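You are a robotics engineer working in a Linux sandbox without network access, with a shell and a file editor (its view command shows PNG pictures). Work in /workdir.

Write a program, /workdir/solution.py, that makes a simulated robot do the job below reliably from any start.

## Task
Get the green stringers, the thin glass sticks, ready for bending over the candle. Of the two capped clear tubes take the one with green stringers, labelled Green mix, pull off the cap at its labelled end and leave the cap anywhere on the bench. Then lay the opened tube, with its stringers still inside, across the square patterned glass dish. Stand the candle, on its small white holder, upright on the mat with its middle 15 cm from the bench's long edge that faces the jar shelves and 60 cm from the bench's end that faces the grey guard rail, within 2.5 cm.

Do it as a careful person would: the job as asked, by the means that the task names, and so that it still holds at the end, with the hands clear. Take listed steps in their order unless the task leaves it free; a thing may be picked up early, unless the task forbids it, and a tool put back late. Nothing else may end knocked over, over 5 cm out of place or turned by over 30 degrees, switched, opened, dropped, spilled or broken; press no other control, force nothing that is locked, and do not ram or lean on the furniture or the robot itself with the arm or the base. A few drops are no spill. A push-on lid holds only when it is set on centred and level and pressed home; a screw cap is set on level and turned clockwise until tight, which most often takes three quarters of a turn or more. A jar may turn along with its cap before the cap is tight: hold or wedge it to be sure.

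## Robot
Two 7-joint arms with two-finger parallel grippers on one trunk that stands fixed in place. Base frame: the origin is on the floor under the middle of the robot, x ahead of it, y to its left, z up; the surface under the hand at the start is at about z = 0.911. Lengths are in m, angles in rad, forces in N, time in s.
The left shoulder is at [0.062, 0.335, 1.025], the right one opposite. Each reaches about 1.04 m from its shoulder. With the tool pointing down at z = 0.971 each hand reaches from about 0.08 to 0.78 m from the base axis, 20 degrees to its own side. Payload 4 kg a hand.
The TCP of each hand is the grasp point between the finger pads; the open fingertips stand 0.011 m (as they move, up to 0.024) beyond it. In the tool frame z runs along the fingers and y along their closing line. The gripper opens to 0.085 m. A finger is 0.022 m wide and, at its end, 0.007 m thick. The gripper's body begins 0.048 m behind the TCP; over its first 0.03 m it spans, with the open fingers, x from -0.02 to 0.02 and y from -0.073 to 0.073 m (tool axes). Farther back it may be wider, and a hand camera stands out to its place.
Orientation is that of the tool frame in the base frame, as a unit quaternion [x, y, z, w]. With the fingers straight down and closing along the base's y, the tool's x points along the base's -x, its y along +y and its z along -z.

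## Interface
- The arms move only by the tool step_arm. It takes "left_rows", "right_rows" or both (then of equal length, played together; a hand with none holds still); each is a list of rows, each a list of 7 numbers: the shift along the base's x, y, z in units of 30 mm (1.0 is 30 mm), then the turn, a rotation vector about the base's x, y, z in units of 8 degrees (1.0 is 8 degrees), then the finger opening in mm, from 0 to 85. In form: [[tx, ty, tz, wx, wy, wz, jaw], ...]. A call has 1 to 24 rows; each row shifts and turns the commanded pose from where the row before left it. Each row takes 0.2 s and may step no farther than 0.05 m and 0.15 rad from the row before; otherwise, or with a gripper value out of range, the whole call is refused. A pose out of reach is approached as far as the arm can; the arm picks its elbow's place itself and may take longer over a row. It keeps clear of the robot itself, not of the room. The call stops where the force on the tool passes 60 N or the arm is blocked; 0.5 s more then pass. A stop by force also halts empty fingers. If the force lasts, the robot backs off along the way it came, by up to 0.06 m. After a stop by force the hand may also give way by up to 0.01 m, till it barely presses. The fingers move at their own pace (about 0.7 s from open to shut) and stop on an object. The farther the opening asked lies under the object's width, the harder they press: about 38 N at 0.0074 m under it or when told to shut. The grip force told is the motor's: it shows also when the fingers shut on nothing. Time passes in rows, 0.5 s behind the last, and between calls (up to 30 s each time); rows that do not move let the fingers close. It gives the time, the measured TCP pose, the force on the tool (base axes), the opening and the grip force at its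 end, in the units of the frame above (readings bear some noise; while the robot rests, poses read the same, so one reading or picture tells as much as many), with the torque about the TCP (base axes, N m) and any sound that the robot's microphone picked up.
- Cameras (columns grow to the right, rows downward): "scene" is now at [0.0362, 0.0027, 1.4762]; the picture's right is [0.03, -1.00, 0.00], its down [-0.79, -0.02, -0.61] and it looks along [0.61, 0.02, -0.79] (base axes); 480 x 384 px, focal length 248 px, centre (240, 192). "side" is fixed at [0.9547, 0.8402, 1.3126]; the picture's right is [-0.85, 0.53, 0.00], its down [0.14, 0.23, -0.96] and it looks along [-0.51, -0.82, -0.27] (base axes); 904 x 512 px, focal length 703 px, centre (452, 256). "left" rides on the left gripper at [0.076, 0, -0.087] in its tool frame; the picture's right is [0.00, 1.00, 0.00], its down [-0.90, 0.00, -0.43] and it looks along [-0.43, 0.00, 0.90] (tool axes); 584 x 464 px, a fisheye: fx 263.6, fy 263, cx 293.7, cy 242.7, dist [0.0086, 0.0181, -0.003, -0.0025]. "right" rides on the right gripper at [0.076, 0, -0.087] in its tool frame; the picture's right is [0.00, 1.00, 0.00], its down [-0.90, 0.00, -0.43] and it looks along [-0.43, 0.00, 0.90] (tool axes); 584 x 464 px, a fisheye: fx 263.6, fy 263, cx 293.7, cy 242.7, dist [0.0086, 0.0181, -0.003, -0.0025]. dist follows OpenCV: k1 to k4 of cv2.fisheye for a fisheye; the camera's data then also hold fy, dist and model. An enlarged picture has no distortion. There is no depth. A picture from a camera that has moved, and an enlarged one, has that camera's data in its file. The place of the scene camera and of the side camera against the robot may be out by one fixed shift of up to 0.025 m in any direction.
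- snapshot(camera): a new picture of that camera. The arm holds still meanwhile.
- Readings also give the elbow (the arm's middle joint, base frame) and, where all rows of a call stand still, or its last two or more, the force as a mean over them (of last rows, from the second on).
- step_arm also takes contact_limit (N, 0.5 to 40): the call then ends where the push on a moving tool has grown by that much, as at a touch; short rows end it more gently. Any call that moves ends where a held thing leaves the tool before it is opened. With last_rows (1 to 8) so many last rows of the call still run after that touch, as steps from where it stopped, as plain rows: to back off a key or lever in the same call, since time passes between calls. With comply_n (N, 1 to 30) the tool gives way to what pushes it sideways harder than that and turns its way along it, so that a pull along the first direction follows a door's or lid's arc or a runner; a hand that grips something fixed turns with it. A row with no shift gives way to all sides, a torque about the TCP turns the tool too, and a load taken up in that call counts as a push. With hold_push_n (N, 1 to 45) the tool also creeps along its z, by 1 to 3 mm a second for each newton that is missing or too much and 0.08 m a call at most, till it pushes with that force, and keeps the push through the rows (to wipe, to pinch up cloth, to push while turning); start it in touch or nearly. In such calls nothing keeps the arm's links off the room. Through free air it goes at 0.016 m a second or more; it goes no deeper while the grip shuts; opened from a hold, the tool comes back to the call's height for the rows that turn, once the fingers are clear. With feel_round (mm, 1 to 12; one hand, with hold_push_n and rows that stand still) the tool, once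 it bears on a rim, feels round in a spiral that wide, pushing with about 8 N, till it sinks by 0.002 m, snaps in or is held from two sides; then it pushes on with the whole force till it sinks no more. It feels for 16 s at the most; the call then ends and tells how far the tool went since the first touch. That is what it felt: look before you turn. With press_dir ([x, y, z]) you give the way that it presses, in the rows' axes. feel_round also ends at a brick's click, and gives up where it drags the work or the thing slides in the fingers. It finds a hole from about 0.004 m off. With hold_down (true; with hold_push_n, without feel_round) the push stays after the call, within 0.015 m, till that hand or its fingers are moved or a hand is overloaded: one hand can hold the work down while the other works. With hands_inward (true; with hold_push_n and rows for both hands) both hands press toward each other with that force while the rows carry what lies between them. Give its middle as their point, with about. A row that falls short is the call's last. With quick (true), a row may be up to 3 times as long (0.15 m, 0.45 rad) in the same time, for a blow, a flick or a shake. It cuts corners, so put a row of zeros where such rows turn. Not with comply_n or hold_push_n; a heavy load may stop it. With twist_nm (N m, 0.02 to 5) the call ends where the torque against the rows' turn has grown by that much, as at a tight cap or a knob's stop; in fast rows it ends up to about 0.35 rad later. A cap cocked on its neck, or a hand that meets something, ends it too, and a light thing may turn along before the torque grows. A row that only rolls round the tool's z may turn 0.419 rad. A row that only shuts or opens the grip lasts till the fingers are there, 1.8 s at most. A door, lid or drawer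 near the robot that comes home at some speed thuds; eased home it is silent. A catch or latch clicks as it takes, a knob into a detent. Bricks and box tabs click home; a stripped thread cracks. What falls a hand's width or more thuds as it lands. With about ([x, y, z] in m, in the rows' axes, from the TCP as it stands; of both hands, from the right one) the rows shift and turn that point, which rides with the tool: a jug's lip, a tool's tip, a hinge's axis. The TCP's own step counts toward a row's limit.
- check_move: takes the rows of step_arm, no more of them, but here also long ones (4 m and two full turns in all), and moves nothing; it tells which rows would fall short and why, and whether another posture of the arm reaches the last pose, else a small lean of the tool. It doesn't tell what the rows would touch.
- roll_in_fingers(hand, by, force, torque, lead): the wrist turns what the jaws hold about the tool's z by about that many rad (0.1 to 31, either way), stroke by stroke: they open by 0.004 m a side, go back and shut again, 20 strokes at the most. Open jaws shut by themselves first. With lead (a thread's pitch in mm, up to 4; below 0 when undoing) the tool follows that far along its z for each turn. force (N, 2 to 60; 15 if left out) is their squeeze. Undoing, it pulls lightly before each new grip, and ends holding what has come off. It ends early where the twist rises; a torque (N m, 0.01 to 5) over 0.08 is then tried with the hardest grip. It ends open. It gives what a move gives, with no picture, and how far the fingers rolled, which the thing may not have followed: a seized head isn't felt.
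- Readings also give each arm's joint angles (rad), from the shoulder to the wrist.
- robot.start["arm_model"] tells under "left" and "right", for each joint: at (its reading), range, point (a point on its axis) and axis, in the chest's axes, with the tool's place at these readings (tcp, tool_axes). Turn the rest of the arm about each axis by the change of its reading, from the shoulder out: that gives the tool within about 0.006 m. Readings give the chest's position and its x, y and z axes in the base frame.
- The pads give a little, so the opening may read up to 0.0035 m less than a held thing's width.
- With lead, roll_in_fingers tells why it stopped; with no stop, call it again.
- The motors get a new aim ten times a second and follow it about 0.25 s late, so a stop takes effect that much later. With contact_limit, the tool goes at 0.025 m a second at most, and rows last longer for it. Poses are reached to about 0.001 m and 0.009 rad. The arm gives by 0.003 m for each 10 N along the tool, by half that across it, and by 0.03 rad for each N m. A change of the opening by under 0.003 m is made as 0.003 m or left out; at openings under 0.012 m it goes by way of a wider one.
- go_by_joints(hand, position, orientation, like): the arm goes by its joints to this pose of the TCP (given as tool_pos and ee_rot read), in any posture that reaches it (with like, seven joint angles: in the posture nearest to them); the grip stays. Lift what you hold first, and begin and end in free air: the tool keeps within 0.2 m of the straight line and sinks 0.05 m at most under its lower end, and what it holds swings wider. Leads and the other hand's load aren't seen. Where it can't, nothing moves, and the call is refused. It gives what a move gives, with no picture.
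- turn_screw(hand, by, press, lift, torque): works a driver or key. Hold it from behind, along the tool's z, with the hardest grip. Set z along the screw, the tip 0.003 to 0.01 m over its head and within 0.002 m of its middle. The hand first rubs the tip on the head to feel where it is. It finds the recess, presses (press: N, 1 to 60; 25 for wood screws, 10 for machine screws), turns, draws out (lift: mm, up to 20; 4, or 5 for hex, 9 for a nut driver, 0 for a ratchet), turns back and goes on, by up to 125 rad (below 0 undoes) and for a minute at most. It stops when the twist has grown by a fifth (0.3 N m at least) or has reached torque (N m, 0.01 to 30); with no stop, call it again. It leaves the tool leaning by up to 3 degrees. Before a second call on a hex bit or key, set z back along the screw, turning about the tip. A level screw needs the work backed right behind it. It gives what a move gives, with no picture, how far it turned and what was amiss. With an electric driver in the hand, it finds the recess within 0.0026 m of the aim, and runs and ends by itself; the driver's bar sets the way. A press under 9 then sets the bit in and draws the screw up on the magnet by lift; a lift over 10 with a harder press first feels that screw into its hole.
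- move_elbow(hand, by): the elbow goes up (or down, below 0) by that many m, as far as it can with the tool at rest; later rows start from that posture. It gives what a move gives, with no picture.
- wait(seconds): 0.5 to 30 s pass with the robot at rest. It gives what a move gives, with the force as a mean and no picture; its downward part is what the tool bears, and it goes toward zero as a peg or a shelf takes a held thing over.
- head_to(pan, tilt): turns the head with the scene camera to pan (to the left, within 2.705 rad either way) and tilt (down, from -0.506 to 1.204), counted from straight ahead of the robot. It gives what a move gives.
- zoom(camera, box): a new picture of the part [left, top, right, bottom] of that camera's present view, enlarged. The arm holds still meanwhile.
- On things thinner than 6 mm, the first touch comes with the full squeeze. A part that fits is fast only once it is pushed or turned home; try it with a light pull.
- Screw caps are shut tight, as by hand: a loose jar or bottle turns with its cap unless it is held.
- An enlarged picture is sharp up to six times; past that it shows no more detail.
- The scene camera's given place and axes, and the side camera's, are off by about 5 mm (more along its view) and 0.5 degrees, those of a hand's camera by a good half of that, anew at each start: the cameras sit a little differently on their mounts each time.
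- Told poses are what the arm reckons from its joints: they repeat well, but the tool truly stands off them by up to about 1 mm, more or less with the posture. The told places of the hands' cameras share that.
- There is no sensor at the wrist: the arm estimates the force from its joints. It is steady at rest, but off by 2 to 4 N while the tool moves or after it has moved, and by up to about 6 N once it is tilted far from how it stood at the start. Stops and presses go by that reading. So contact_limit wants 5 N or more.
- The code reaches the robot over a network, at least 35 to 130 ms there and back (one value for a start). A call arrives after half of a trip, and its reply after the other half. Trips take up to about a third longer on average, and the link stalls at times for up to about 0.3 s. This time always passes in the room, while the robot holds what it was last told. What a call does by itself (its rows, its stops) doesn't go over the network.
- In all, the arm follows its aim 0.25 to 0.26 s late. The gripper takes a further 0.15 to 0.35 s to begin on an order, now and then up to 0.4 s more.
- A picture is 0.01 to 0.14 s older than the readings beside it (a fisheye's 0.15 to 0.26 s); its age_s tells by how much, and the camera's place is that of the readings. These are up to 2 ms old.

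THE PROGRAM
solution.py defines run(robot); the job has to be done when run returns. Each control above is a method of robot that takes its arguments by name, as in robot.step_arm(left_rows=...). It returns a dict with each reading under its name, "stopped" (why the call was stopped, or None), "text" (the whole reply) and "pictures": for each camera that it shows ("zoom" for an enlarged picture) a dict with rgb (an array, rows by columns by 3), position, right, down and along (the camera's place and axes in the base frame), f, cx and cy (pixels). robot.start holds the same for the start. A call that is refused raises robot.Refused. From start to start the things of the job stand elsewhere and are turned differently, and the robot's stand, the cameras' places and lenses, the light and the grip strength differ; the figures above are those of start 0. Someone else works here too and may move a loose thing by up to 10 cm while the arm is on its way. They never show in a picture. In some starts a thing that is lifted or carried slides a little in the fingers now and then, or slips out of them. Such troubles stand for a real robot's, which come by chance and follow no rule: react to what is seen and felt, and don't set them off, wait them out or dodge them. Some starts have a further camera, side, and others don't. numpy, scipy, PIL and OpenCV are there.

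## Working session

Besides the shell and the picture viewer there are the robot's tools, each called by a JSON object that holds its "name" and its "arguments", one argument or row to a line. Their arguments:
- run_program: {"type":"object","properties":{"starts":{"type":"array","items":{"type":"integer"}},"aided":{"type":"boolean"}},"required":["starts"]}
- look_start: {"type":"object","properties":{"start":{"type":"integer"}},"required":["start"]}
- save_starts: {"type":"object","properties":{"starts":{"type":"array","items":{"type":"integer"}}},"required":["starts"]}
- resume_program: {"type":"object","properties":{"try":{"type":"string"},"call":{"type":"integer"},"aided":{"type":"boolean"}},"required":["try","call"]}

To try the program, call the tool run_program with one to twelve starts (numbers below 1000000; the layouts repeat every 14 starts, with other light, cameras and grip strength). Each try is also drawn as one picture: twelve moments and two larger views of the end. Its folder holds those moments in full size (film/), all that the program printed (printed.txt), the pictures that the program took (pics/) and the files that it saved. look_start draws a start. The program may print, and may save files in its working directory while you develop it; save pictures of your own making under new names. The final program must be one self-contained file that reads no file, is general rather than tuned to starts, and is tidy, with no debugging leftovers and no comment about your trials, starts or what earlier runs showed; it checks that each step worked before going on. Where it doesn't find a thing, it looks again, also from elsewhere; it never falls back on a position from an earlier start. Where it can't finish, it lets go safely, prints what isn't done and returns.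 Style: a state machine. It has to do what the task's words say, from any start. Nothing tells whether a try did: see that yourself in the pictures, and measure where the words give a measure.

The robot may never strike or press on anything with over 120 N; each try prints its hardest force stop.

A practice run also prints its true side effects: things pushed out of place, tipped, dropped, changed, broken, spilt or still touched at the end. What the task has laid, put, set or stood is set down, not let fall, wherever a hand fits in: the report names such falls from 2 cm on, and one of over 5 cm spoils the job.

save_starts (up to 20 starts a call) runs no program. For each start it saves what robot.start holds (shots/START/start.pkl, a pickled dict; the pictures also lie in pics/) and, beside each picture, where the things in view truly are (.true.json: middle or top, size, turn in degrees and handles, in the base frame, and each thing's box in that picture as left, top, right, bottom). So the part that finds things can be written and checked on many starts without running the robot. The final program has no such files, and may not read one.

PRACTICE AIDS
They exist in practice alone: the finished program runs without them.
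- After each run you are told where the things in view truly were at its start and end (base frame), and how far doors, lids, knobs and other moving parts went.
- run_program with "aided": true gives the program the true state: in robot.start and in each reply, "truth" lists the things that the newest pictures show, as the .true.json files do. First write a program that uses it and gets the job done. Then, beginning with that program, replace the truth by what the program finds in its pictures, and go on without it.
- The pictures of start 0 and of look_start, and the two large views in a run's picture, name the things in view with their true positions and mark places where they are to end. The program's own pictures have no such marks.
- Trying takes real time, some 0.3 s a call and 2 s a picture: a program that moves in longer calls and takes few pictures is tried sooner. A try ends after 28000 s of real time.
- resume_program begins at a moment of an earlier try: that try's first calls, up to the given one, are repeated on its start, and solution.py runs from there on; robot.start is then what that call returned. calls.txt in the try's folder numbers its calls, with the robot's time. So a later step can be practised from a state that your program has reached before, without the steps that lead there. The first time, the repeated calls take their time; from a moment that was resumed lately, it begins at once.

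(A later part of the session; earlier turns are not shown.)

```bash
cd /workdir && cat src/10_head.py src/20_vision.py
```

```text
"""Opens the tube of green stringers, lays it across the glass dish and stands the candle at its place.

The robot stands between the bench and the jar shelves, so the bench's long edge that faces the
shelves is the near one, and the end that faces the guard rail is the right one. All places come
from the hand cameras. Lengths are in m and angles in rad, in the base frame unless noted.
"""
import cv2
import numpy as np
from numpy import radians
from scipy import ndimage
from scipy.optimize import least_squares
from scipy.sparse import coo_matrix
from scipy.sparse.csgraph import dijkstra
from scipy.spatial.transform import Rotation

X, Y, UP = np.eye(3)

# The robot.
SHOULDER = np.array([0.06, 0.33, 1.025])
UPPER_ARM, FOREARM, WRIST = 0.421, 0.314, 0.31
FAST, SLOW, CREEP = 0.038, 0.018, 0.0025         # travel per row
TOUCH = 6                                        # N

# The bench and the things on it.
BENCH = 0.911
TUBE_RADIUS, TUBE_END = 0.0083, 0.227
BAND_AT, CAP_AT = 0.086, 0.222                   # label's green band and cap, from the tube's middle
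DISH_HALF, DISH_RIM, DISH_CORNER = 0.091, 0.0135, 0.025
FLAME_AT = 0.104

# The job.
GOAL_FROM_EDGE, GOAL_FROM_END = 0.15, 0.60
HIGH = BENCH + 0.21                              # a hand at this height is well over the flame
CARRY = BENCH + 0.05                             # height of the carried tube
CAP_GRIP, CAP_LEAN = np.array([0.001, 0, 0.0185]), radians(60)
CANDLE_GRIP, CANDLE_LEAN, CANDLE_HELD_AT = np.array([0, 0, 0.012]), radians(65), 0.039
MOST_SETBACKS, MOST_STEPS = 8, 45

# Where the hands look from: x, y, z, heading and lean in degrees. Each round ends where the hand then waits.
LOOKOUTS = {
    "left": ([(0.42, 0.27, 1.19, 0, -5), (0.50, 0.48, 1.18, -62, 42)],
             [(0.53, 0.30, 1.20, 0, 15), (0.38, 0.16, 1.22, -30, 25), (0.42, 0.50, 1.20, -55, 42)]),
    "right": ([(0.40, -0.33, 1.18, 0, -5), (0.52, -0.30, 1.20, 0, 15), (0.58, -0.50, 1.18, 62, 42)],
              [(0.50, -0.20, 1.21, 60, 30), (0.38, -0.52, 1.20, 55, 42), (0.58, -0.50, 1.18, 62, 42)]),
}


def wrap(angle):
    return (angle + np.pi) % (2 * np.pi) - np.pi


def flat(heading):
    return np.stack([np.cos(heading), np.sin(heading), np.zeros_like(heading)], axis=-1)


def unit(vectors):
    return vectors / np.linalg.norm(vectors, axis=-1, keepdims=True)


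def grid(*axes):
    return np.stack(np.meshgrid(*axes, indexing="ij"), axis=-1)


# ---------------------------------------------------------------- pictures

LIGHT = np.array([1, 1, 1]) / 3                  # features: weights on log red, green and blue
GREEN = np.array([-1, 1, 0])
BLUE = np.array([-1, 0, 1])
LEAFY = np.array([0, 1, -1])


class View:
    """A fisheye picture with its camera's pose. Colours are logarithms, so contrasts hold in any light."""

    def __init__(self, picture, position, axes):
        self.position, self.axes, self.dist = position, axes, picture["dist"]
        self.focal = np.array([picture["f"], picture["fy"]])
        self.centre = np.array([picture["cx"], picture["cy"]])
        self.colours = np.log(picture["rgb"].astype(np.float32) + 16)
        rows, columns = np.indices(self.colours.shape[:2])
        self.colours[np.hypot(columns - self.centre[0], rows - self.centre[1]) > 0.485 * rows.shape[1]] = np.nan
        self.colours[[0, -1]] = self.colours[:, [0, -1]] = np.nan

    def project(self, points):
        local = (points - self.position) @ self.axes.T
        radius = np.hypot(local[..., 0], local[..., 1]) + 1e-9
        angle = np.arctan2(radius, local[..., 2])
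        bent = np.where(angle < 1.4, angle * np.polyval([*self.dist[::-1], 1], angle ** 2), 9)
        return self.centre + self.focal * local[..., :2] * (bent / radius)[..., None]

    def hide(self, polygon):
        mask = np.zeros(self.colours.shape[:2], np.uint8)
        cv2.fillPoly(mask, [self.project(polygon).astype(np.int32)], 1)
        self.colours[mask > 0] = np.nan

    def sample(self, points):
        """The colours at which these points appear; NaN where they are not in view."""
        pixels = self.project(points).reshape(-1, 1, 2).astype(np.float32)
        parts = [cv2.remap(self.colours, pixels[first:first + 30000], None, cv2.INTER_LINEAR,
                           borderMode=cv2.BORDER_REPLICATE) for first in range(0, len(pixels), 30000)]
        return np.concatenate(parts).reshape(points.shape)


def seen_mean(values, axis, least=1):
    """The mean of the values that are not NaN, or NaN where there are fewer than `least` of them."""
    count = np.isfinite(values).sum(axis)
    return np.where(count >= least, np.nansum(values, axis) / np.maximum(count, 1), np.nan)


def axis_of(place):
    """A place is (x, y, z, heading, pitch) of a thing's own x axis."""
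    return flat(place[..., 3]) * np.cos(place[..., 4:5]) + UP * np.sin(place[..., 4:5])


def edge(start, end, outward, feature, pieces=1):
    """A straight edge in pieces; going outward, the feature is expected to drop by 1."""
    marks = np.linspace(start, end, pieces + 1)
    return [[(a + b) / 2, (b - a) / 2, outward, feature] for a, b in zip(marks, marks[1:])]


def mirrored(pieces):
    return pieces + [[*(np.array(piece[:3]) * [1, -1, 1]), piece[3]] for piece in pieces]


class Outline:
    """The edges of a thing in its own axes, in parts. A round thing always turns its z axis to the camera."""

    def __init__(self, *parts, is_round=False, may_hide=0):
        pieces = np.concatenate(parts).astype(float)
        self.geometry, self.features = pieces[:, :3], pieces[:, 3]
        self.cuts = np.cumsum([len(part) for part in parts[:-1]], dtype=int)
        self.is_round, self.may_hide = is_round, may_hide

    def placed(self, places, view):
        """The middles, half lengths and outward directions of the pieces."""
        axis = axis_of(places)
        across = unit(np.cross(view.position - places[..., :3] if self.is_round else UP, axis))
        frame = np.stack([axis, across, np.cross(axis, across)], axis=-2)
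        middle, half, outward = (self.geometry[:, k] @ frame for k in range(3))
        return middle + places[..., None, :3], half, outward

    def score(self, places, views, margin):
        """The share of the expected contrast that shows across the outline, with weight on its weakest part.

        It is -1 where too many parts are out of view.
        """
        shares = []
        for view in views:
            middle, _, outward = self.placed(places, view)
            drops = [view.sample(middle - step * outward) - view.sample(middle + step * outward)
                     for step in (0.75 * margin, 1.25 * margin)]
            shares.append(np.clip((np.mean(drops, axis=0) * self.features).sum(-1), -1, 1))
        parts = np.array([seen_mean(part, -1, 0.3 * part.shape[-1])
                          for part in np.split(seen_mean(np.array(shares), 0), self.cuts, axis=-1)])
        score = (seen_mean(parts, 0, len(parts) - self.may_hide) + np.fmin.reduce(parts)) / 2
        return np.nan_to_num(score, nan=-1)

    def edges_near(self, place, view, reach):
        """For each piece the strongest edge within reach: its pixel, its normal there and a weight."""
        middle, half, outward = self.placed(place, view)
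        offsets = np.linspace(-reach, reach, 33)
        points = middle[:, None] + offsets[:, None] * outward[:, None]
        strips = view.sample(points + np.linspace(-0.8, 0.8, 7)[:, None, None, None] * half[:, None])
        profiles = (strips.mean(0) * self.features[:, None]).sum(-1)
        slopes = np.nan_to_num(-ndimage.gaussian_filter1d(profiles, 1.5, order=1, mode="nearest"))
        slopes *= 1 - 0.5 * (offsets / reach) ** 2
        pieces, best = np.arange(len(middle)), slopes[:, 1:-1].argmax(1) + 1
        before, peak, after = (slopes[pieces, best + k] for k in (-1, 0, 1))
        shift = np.clip((after - before) / (2 * (2 * peak - before - after) + 1e-9), -1, 1)
        found = middle + (offsets[best] + shift * (offsets[1] - offsets[0]))[:, None] * outward
        normals = unit(view.project(found + half) - view.project(found - half) + 1e-9)[:, ::-1] * [1, -1]
        weights = np.clip(peak * 12, 0, 1) * np.isfinite(profiles).all(1)
        return view.project(found), normals, weights

    def fit(self, guess, spread, views, reaches):
        """Moves the outline from a guess onto the edges in the views; `spread` is how far off the guess may be."""
        change = np.zeros(5)

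        def misses(change, edges):
            place = guess + change * spread
            return np.concatenate([change] + [
                weights * ((view.project(self.placed(place, view)[0]) - pixels) * normals).sum(1)
                for view, (pixels, normals, weights) in zip(views, edges)])

        for reach in reaches:
            edges = [self.edges_near(guess + change * spread, view, reach) for view in views]
            change = least_squares(misses, change, args=(edges,), loss="cauchy", f_scale=max(1, 300 * reach)).x
        return guess + change * spread


FINGERS = Outline(mirrored(
    edge([0.011, 0.042, 0.0077], [0.011, 0.0484, 0.0077], UP, -LIGHT, 3)
    + edge([0.011, 0.0494, 0.0067], [0.011, 0.0494, 0.0007], Y, -LIGHT, 2)
    + edge([0.009, 0.0416, 0.0077], [-0.007, 0.0416, 0.0077], unit(UP - Y), -LIGHT, 3)
    + edge([-0.011, 0.0432, 0.003], [-0.011, 0.0432, -0.02], -Y, -LIGHT, 3)
    + edge([0.007, 0.0561, -0.005], [0.007, 0.0561, -0.022], Y, -LIGHT, 4)))
BAND_SIDES = mirrored(edge([0.067, 0.0084, 0], [0.105, 0.0084, 0], Y, GREEN / 0.35, 4))
WHITE_SIDES = mirrored(edge([0.109, 0.009, 0], [0.188, 0.009, 0], Y, (GREEN + 0.25 * LIGHT) / 0.2, 6))
LABEL_RINGS = mirrored(edge([0.0642, 0.001, 0.0083], [0.0642, 0.006, 0.0063], -X, (GREEN + BLUE) / 0.4)
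                       + edge([0.1069, 0.001, 0.0083], [0.1069, 0.006, 0.0063], -X, LIGHT / 0.5)
                       + edge([0.1903, 0.001, 0.0083], [0.1903, 0.006, 0.0063], X, LIGHT / 0.5))
STRINGERS = mirrored(edge([-0.1, 0.0058, 0], [0.06, 0.0058, 0], Y, GREEN / 0.15, 6))
BAND = Outline(BAND_SIDES, LABEL_RINGS, is_round=True)
LABEL = Outline(BAND_SIDES, WHITE_SIDES, LABEL_RINGS, is_round=True)
TUBE = Outline(BAND_SIDES, WHITE_SIDES, LABEL_RINGS, STRINGERS, is_round=True)
FLAME_SIDES = [edge([0.098, 0.0036 * side, 0], [0.106, 0.0036 * side, 0], side * Y, LIGHT / 0.3, 2)
               + edge([0.106, 0.0036 * side, 0], [0.1155, 0.0008 * side, 0], unit(side * Y + 0.3 * X), LIGHT / 0.3, 2)
               for side in (1, -1)]
FLAME_TIP = edge([0.116, -0.0005, 0], [0.116, 0.0005, 0], 1.5 * X, LIGHT / 0.25)
WICK = edge([0.0935, -0.003, 0], [0.0935, 0.003, 0], -1.8 * X, LIGHT / 0.25, 2)
SHAFT = mirrored(edge([0.028, 0.0087, 0], [0.084, 0.0087, 0], 1.3 * Y, BLUE / 0.05, 6))
FLAME = Outline(*FLAME_SIDES, FLAME_TIP, is_round=True)
CANDLE = Outline(*FLAME_SIDES, FLAME_TIP, WICK, SHAFT, is_round=True)
BENCH_CORNER = Outline(edge([0, 0.02, 0], [0, 1.02, 0], -X, -GREEN / 0.15, 20),
                       edge([0.02, 0, 0], [0.52, 0, 0], -Y, -GREEN / 0.15, 20))


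def dish_side(heading):
    """The rim of the dish sags between its corners."""
    outward, along = flat(heading), flat(heading + np.pi / 2)
    rim = [DISH_HALF * (outward + t * along) + (DISH_RIM + (DISH_CORNER - DISH_RIM) * t ** 2) * UP
           for t in np.linspace(-0.9, 0.9, 7)]
    return [edge(a, b, outward, BLUE / 0.15)[0] for a, b in zip(rim, rim[1:])]


DISH = Outline(*map(dish_side, radians([0, 90, 180, 270])), may_hide=1)


# ---------------------------------------------------------------- finding things

class Camera:
    """A hand's camera. Its seat on the gripper is corrected by where it sees the open fingers."""

    def __init__(self, picture, position, turn):
        self.seat = turn.inv().apply(picture["position"] - position)
        self.axes = turn.inv().apply([picture["right"], picture["down"], picture["along"]])
        views = [View(picture, self.seat, self.axes)]
        shift = FINGERS.fit(np.zeros(5), [0.005, 0.005, 0.005, 0, 0], views, (0.008, 0.004, 0.002))
        if FINGERS.score(shift, views, 0.0015) > 0.6:
            self.seat = self.seat - shift[:3]

    def view(self, picture, position, turn, width):
        """The view from a tool pose, with the gripper itself blanked out."""
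        view = View(picture, position + turn.apply(self.seat), turn.apply(self.axes))
        pad, tip = width / 2, 0.026 - 2 * width ** 2
        finger = np.array([[0.012, 0, -0.052], [0.012, max(pad - 0.012, 0), -0.05], [-0.012, pad - 0.001, -0.025],
                           [-0.012, pad - 0.001, tip], [0.012, pad - 0.001, tip], [0.012, pad + 0.01, tip],
                           [0.012, pad + 0.019, tip - 0.012], [0.016, pad + 0.03, tip - 0.035],
                           [0.02, 0.085, -0.04], [0.03, 0.085, -0.085], [0.045, 0, -0.09]])
        for side in (1, -1):
            view.hide(position + turn.apply(finger * [1, side, 1]))
        return view


def places_at(spots, headings, pitch=0.0):
    """Every spot with every heading."""
    spots = spots.reshape(-1, 3)
    return np.column_stack([np.repeat(spots, len(headings), axis=0), np.tile(headings, len(spots)),
                            np.full(len(spots) * len(headings), pitch)])


def spots_around(middle, reach, step, height):
    """A grid of spots at a height."""
    return grid(*(np.arange(m - r, m + r, step) for m, r in zip(middle[:2], reach)), [height])[:, :, 0]


def standing_out(view, spots, feature, size, count):
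    """The spots where a patch about `size` spots wide has most of a feature over all its surroundings."""
    values = view.sample(spots) @ feature
    seen = np.isfinite(values)
    values = ndimage.uniform_filter(np.where(seen, values, np.median(values[seen]) if seen.any() else 0), size)
    rise = ndimage.white_tophat(values, 4 * size)
    return spots.reshape(-1, 3)[np.argsort(-rise, axis=None)[:count]]


def peaks(points, scores, apart, count):
    """Indices of the best scores whose points lie some way apart."""
    scores = scores.copy()
    for _ in range(count):
        best = scores.argmax()
        if scores[best] < 0.2:
            return
        yield best
        scores[np.linalg.norm(points - points[best], axis=1) < apart] = -1


def find_corner(views):
    """The bench's near right corner, with the heading of its right end."""
    spots = spots_around([0.3, -0.6], [0.2, 0.3], 0.012, BENCH)
    places = places_at(spots, radians(np.arange(-12, 13, 2)))
    guess = places[BENCH_CORNER.score(places, views, 0.012).argmax()]
    corner = BENCH_CORNER.fit(guess, [0.02, 0.02, 0, 0.05, 0], views, (0.02, 0.012, 0.008))
    return corner if BENCH_CORNER.score(corner, views, 0.005) > 0.5 else None


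def find_dish(views, middle, reach):
    places = places_at(spots_around(middle, reach, 0.014, BENCH), radians(np.arange(-45, 45, 9)))
    guess = places[DISH.score(places, views, 0.016).argmax()]
    dish = DISH.fit(guess, [0.02, 0.02, 0, 0.1, 0], views, (0.02, 0.012, 0.006))
    return dish if DISH.score(dish, views, 0.004) > 0.55 else None


def upright(foot):
    return np.array([*foot, 0, np.pi / 2])


def candles_in(view, middle, reach):
    """Feet and scores of standing candles that would explain something bright and flame-like in this view."""
    flames = standing_out(view, spots_around(middle, reach, 0.002, BENCH + FLAME_AT), LIGHT, 2, 4000)
    places = places_at(flames - FLAME_AT * UP, [0.0], np.pi / 2)
    bright = view.sample(flames) @ LIGHT > np.nanpercentile(view.colours @ LIGHT, 90) + 0.12
    scores = CANDLE.score(places, [view], 0.003) * bright
    return [(places[k, :3], scores[k]) for k in peaks(flames, scores, 0.015, 6) if scores[k] > 0.55]


def find_candle(views, middle, reach):
    """The foot of the standing candle. Two views must agree on it, and views that fail to show it count against it."""
    sightings = [(view, *sighting) for view in views for sighting in candles_in(view, middle, reach)]
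    best, candle = 0.45, None
    for _, foot, _ in sightings:
        agreeing = {view: score for view, other, score in sightings[::-1] if np.linalg.norm(other - foot) < 0.014}
        support = sum(agreeing.get(view, 0) - 0.45 for view in views
                      if CANDLE.score(upright(foot), [view], 0.003) > -1)
        if len(agreeing) > 1 and support > best:
            best = support
            candle = FLAME.fit(upright(foot), [0.01, 0.01, 0.001, 0, 0], list(agreeing), (0.007, 0.004, 0.003))[:3]
    return candle


def fit_tube(outline, guess, views, rise):
    """The tube's place near a guess, and how well the views bear it out; `rise` is the doubt in its height."""
    tube = outline.fit(guess, [0.01, 0.01, rise, 0.05, 5 * rise], views, (0.008, 0.005, 0.003))
    return tube, min(outline.score(tube, [view], 0.003) for view in views)


def holds_green(tube, view):
    """Green stringers are as green as the label's band; the dark ones are much bluer."""
    axis = axis_of(tube)
    across = np.linspace(-0.004, 0.004, 5)[:, None, None] * unit(np.cross(view.position - tube[:3], axis))
    stringers, band = (seen_mean(view.sample(tube[:3] + along[:, None] * axis + across) @ LEAFY, None)
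                       for along in (np.linspace(-0.12, 0.055, 36), np.linspace(0.07, 0.102, 9)))
    return stringers - band > -0.09


def find_tubes(views, middle, reach):
    """The green tube and the other labelled tube, each from the view that shows it best, or None."""
    found = {True: (0.55, None), False: (0.5, None)}
    for view in views:
        bands = standing_out(view, spots_around(middle, reach, 0.004, BENCH + 0.012), GREEN, 4, 300)
        bands = places_at(bands, radians(np.arange(-180, 180, 4)))
        places = np.column_stack([bands[:, :3] - BAND_AT * axis_of(bands), bands[:, 3:]])
        for k in peaks(bands[:, :3], TUBE.score(places, [view], 0.006), 0.02, 5):
            tube, score = fit_tube(TUBE, places[k], [view], 0.004)
            green = bool(holds_green(tube, view))
            if score > found[green][0]:
                found[green] = (score, tube)
    return found[True][1], found[False][1]


def find_bare_spot(views, wish, allowed):
    """An allowed spot near the wish where the bench looks plain."""
    spots = spots_around(wish, [0.16, 0.16], 0.004, BENCH)
    unrest = [ndimage.morphological_gradient(ndimage.uniform_filter(
        np.nan_to_num(view.sample(spots), nan=99), (3, 3, 1)), (15, 15, 1)).max(-1) for view in views]
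    hidden = [ndimage.maximum_filter(np.isnan(view.sample(spots)[..., 0]), 17) for view in views]
    unrest = np.nan_to_num(seen_mean(np.where(hidden, np.nan, unrest), 0), nan=0.5)
    cost = unrest + 2 * np.linalg.norm(spots - wish, axis=-1) + 9 * ~allowed(spots)
    return spots.reshape(-1, 3)[cost.argmin()]
```

```bash
cd /workdir && cat src/30_motion.py
```

```text
# ---------------------------------------------------------------- motion

class Setback(Exception):
    """A step did not work; the job lets go, looks at the bench and goes on from what it sees."""


def rotation(pose):
    """A pose is (x, y, z, heading, lean): the camera's side faces the heading, the fingers lean toward it."""
    return Rotation.from_euler("ZYX", [pose[3], -pose[4], np.pi])


def pose_at(point, in_tool, heading, lean):
    """The pose that brings a point of the tool frame to a point of the base frame."""
    pose = np.array([0.0, 0.0, 0.0, heading, lean])
    pose[:3] = point - rotation(pose).apply(in_tool)
    return pose


def shifted(pose, shift):
    return np.concatenate([pose[:3] + shift, pose[3:]])


def rows_between(poses, turns, jaw):
    return [[*((b[:3] - a[:3]) / 0.03), *((v * u.inv()).as_rotvec(degrees=True) / 8), jaw]
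            for a, b, u, v in zip(poses, poses[1:], turns, turns[1:])]


class Hand:
    """One arm with its gripper; it keeps track of the commanded pose."""

    def __init__(self, robot, side, both):
        self.robot, self.side, self.both, self.jaw = robot, side, both, 85.0
        self.sign = 1 if side == "left" else -1
        self.shoulder = SHOULDER * [1, self.sign, 1]
        both.append(self)
        self.read(robot.start)
        self.camera = Camera(robot.start["pictures"][side], self.position, self.turn)
        self.aim = np.array([0, 0, 0, self.azimuth(self.position) - self.sign * self.joints[6], 0])
        self.aim_at_tool()

    def read(self, reply):
        for hand in self.both:
            hand.position = np.array(reply[hand.side + "_tool_pos"])
            hand.turn = Rotation.from_quat(reply[hand.side + "_ee_rot"])
            hand.width = reply[hand.side + "_grip_width"]
            hand.joints = np.array(reply[hand.side + "_joint angles"])

    def aim_at_tool(self):
        x, y, z = self.turn.as_matrix().T
        heading = self.aim[3] + wrap(np.arctan2(y[0], -y[1]) - self.aim[3])
        self.aim = np.array([*self.position, heading, np.arctan2(x[2], -z[2])])
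        self.aim_turn = self.turn

    def azimuth(self, point):
        return np.arctan2(point[..., 1] - self.shoulder[1], point[..., 0] - self.shoulder[0])

    def unwound(self, heading, point):
        """The same heading, counted so that it lies within the wrist's range of roll at that point."""
        return self.azimuth(point) + wrap(heading - self.azimuth(point))

    def stretch(self, point, heading, lean):
        """Distance from the shoulder to the wrist with the tool at that point."""
        wrist = point - WRIST * (np.sin(lean) * flat(heading) - np.cos(lean) * UP)
        return np.linalg.norm(wrist - self.shoulder, axis=-1)

    def to_tool(self, point):
        return self.turn.inv().apply(point - self.position)

    def to_base(self, point):
        return self.position + self.turn.apply(point)

    def steps(self, waypoints, pace):
        """Poses one row apart, from the commanded pose through the waypoints; any sideways tilt fades on the way."""
        corners = np.array([self.aim, *waypoints])
        legs, tilt = np.diff(corners, axis=0), self.aim_turn * rotation(self.aim).inv()
        length = np.maximum(np.linalg.norm(legs[:, :3], axis=1), np.linalg.norm(legs[:, 3:], axis=1) * 0.3)
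        along = np.concatenate([[0], np.cumsum(length + 1e-9)])
        shares = np.linspace(0, 1, int((along[-1] + 0.3 * tilt.magnitude()) / pace) + 2)
        poses = np.column_stack([np.interp(shares * along[-1], along, column) for column in corners.T])
        return poses, [Rotation.from_rotvec((1 - share) * tilt.as_rotvec()) * rotation(pose)
                       for share, pose in zip(shares, poses)]

    def play(self, waypoints, pace, **options):
        """Sends the rows; returns why they were stopped, if they were."""
        poses, turns = self.steps(waypoints, pace)
        rows = np.array(rows_between(poses, turns, self.jaw)).tolist()
        for first in range(0, len(rows), 24):
            reply = self.robot.step_arm(**{self.side + "_rows": rows[first:first + 24]}, **options)
            self.read(reply)
            last = min(first + 24, len(rows))
            self.aim, self.aim_turn = poses[last], turns[last]
            if reply["stopped"] or "out of reach" in reply["text"]:
                self.aim_at_tool()
                return reply["stopped"] or "the pose is out of reach"
        return ""

    def move(self, *waypoints, pace=FAST):
        """Goes through free air and makes sure that the last pose is reached."""
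        stopped = self.play(waypoints, pace)
        if stopped:
            raise Setback(f"the {self.side} arm was stopped: {stopped}")
        if np.linalg.norm(self.position - self.aim[:3]) > 0.008 or (self.turn * self.aim_turn.inv()).magnitude() > 0.08:
            raise Setback(f"the {self.side} arm fell short of its pose")

    def swing(self, pose):
        """Goes by the joints to a pose high over the bench, ending with the elbow up and the arm untwisted."""
        wrist = pose[:3] - WRIST * rotation(pose).apply(UP)
        azimuth, arm = self.azimuth(wrist), wrist - self.shoulder
        bend = np.arccos(np.clip((arm @ arm - UPPER_ARM ** 2 - FOREARM ** 2) / (2 * UPPER_ARM * FOREARM), -1, 1))
        pitch = (np.arctan2(np.hypot(*arm[:2]), arm[2])
                 - np.arctan2(FOREARM * np.sin(bend), UPPER_ARM + FOREARM * np.cos(bend)))
        posture = [-self.sign * azimuth, pitch, 0, bend, 0, np.pi - pitch - bend - pose[4],
                   self.sign * (azimuth - pose[3])]
        try:
            self.read(self.robot.go_by_joints(hand=self.side, position=pose[:3].tolist(), like=list(map(float, posture)),
                                              orientation=rotation(pose).as_quat().tolist()))
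            self.aim[3] = self.azimuth(self.position) - self.sign * self.joints[6]
            self.aim_at_tool()
        except self.robot.Refused:
            pass
        self.move(pose)

    def feel(self, pose):
        """Creeps toward a pose and tells whether something was touched on the way."""
        return "force" in self.play([pose], CREEP, contact_limit=TOUCH)

    def grip(self, jaw):
        self.jaw = float(jaw)
        self.read(self.robot.step_arm(**{self.side + "_rows": [[0, 0, 0, 0, 0, 0, self.jaw]]}))
        return self.width

    def holds(self):
        return self.jaw == 0 and self.width > 0.008

    def reaches(self, *waypoints):
        poses = np.array([self.aim, *waypoints])
        rows = rows_between(poses, [rotation(pose) for pose in poses], self.jaw)
        reply = self.robot.check_move(**{self.side + "_rows": np.array(rows).tolist()})
        return "every row is in reach" in reply["text"]

    def look(self):
        self.read(self.robot.wait(seconds=0.5))
        picture = self.robot.snapshot(camera=self.side)["pictures"][self.side]
        return self.camera.view(picture, self.position, self.turn, self.width)

    def back_off(self):
        """Draws the empty fingers straight back, then rises over everything on the bench."""
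        back = shifted(self.aim, -0.07 * self.aim_turn.apply(UP))
        if self.aim[2] < HIGH - 0.02:
            self.play([back, shifted(back, max(HIGH - back[2], 0) * UP)], SLOW)


def distance_to_line(point, middles, axes, back, ahead):
    """How far, seen from above, a point is from lines that run from `back` to `ahead` along their axes."""
    off = (point - middles) * [1, 1, 0]
    along = np.clip((off * axes).sum(-1), back, ahead)
    return np.linalg.norm(off - along[..., None] * axes, axis=-1)


class Routes:
    """The cheapest ways for the level tube from a start, over a grid of states (x, y, heading).

    `room` gives for states how far they are from the nearest hazard; ways with little room cost more.
    """

    STEP = np.array([0.02, 0.02, radians(10)])
    STATES = grid(np.arange(0.2, 0.75, STEP[0]), np.arange(-0.5, 0.62, STEP[1]), np.arange(-3.84, 2.8, STEP[2]))

    def __init__(self, start, room):
        self.start, self.room = start, room
        spare = room(self.STATES)
        self.price = 1 + 8 * np.clip(1 - spare / 0.06, 0, None) ** 2 + 300 * (spare < 0)
        index = np.arange(spare.size).reshape(spare.shape)
        links = []
        for step in grid(*[[-1, 0, 1]] * 3).reshape(-1, 3)[:13]:
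            here, there = (tuple(slice(max(k, 0), n + min(k, 0)) for k, n in zip(way, spare.shape))
                           for way in (step, -step))
            length = np.linalg.norm(step * self.STEP * [1, 1, 0.15])
            links.append([length * (self.price[here] + self.price[there]) / 2, index[here], index[there]])
        costs, here, there = (np.concatenate([link[k].ravel() for link in links]) for k in range(3))
        self.costs, self.before = dijkstra(coo_matrix((costs, (here, there)), (spare.size,) * 2), directed=False,
                                           indices=self.nearest(start), return_predecessors=True)

    def nearest(self, state):
        cell = np.round((state - self.STATES[0, 0, 0]) / self.STEP).astype(int)
        return np.ravel_multi_index(cell, self.STATES.shape[:3], mode="clip")

    def to(self, end):
        """A smooth way from the start to the end."""
        cells = [self.nearest(end)]
        while self.before[cells[-1]] >= 0:
            cells.append(self.before[cells[-1]])
        way = np.array([self.start, *self.STATES.reshape(-1, 3)[cells[-2:0:-1]], end])
        for _ in range(4):
            way[1:-1] = (way[:-2] + way[1:-1] + way[2:]) / 3
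        if self.room(way).min() < min(self.room(self.start), 0) - 0.015:
            raise Setback("the tube has no safe way")
        return way[1:]
```

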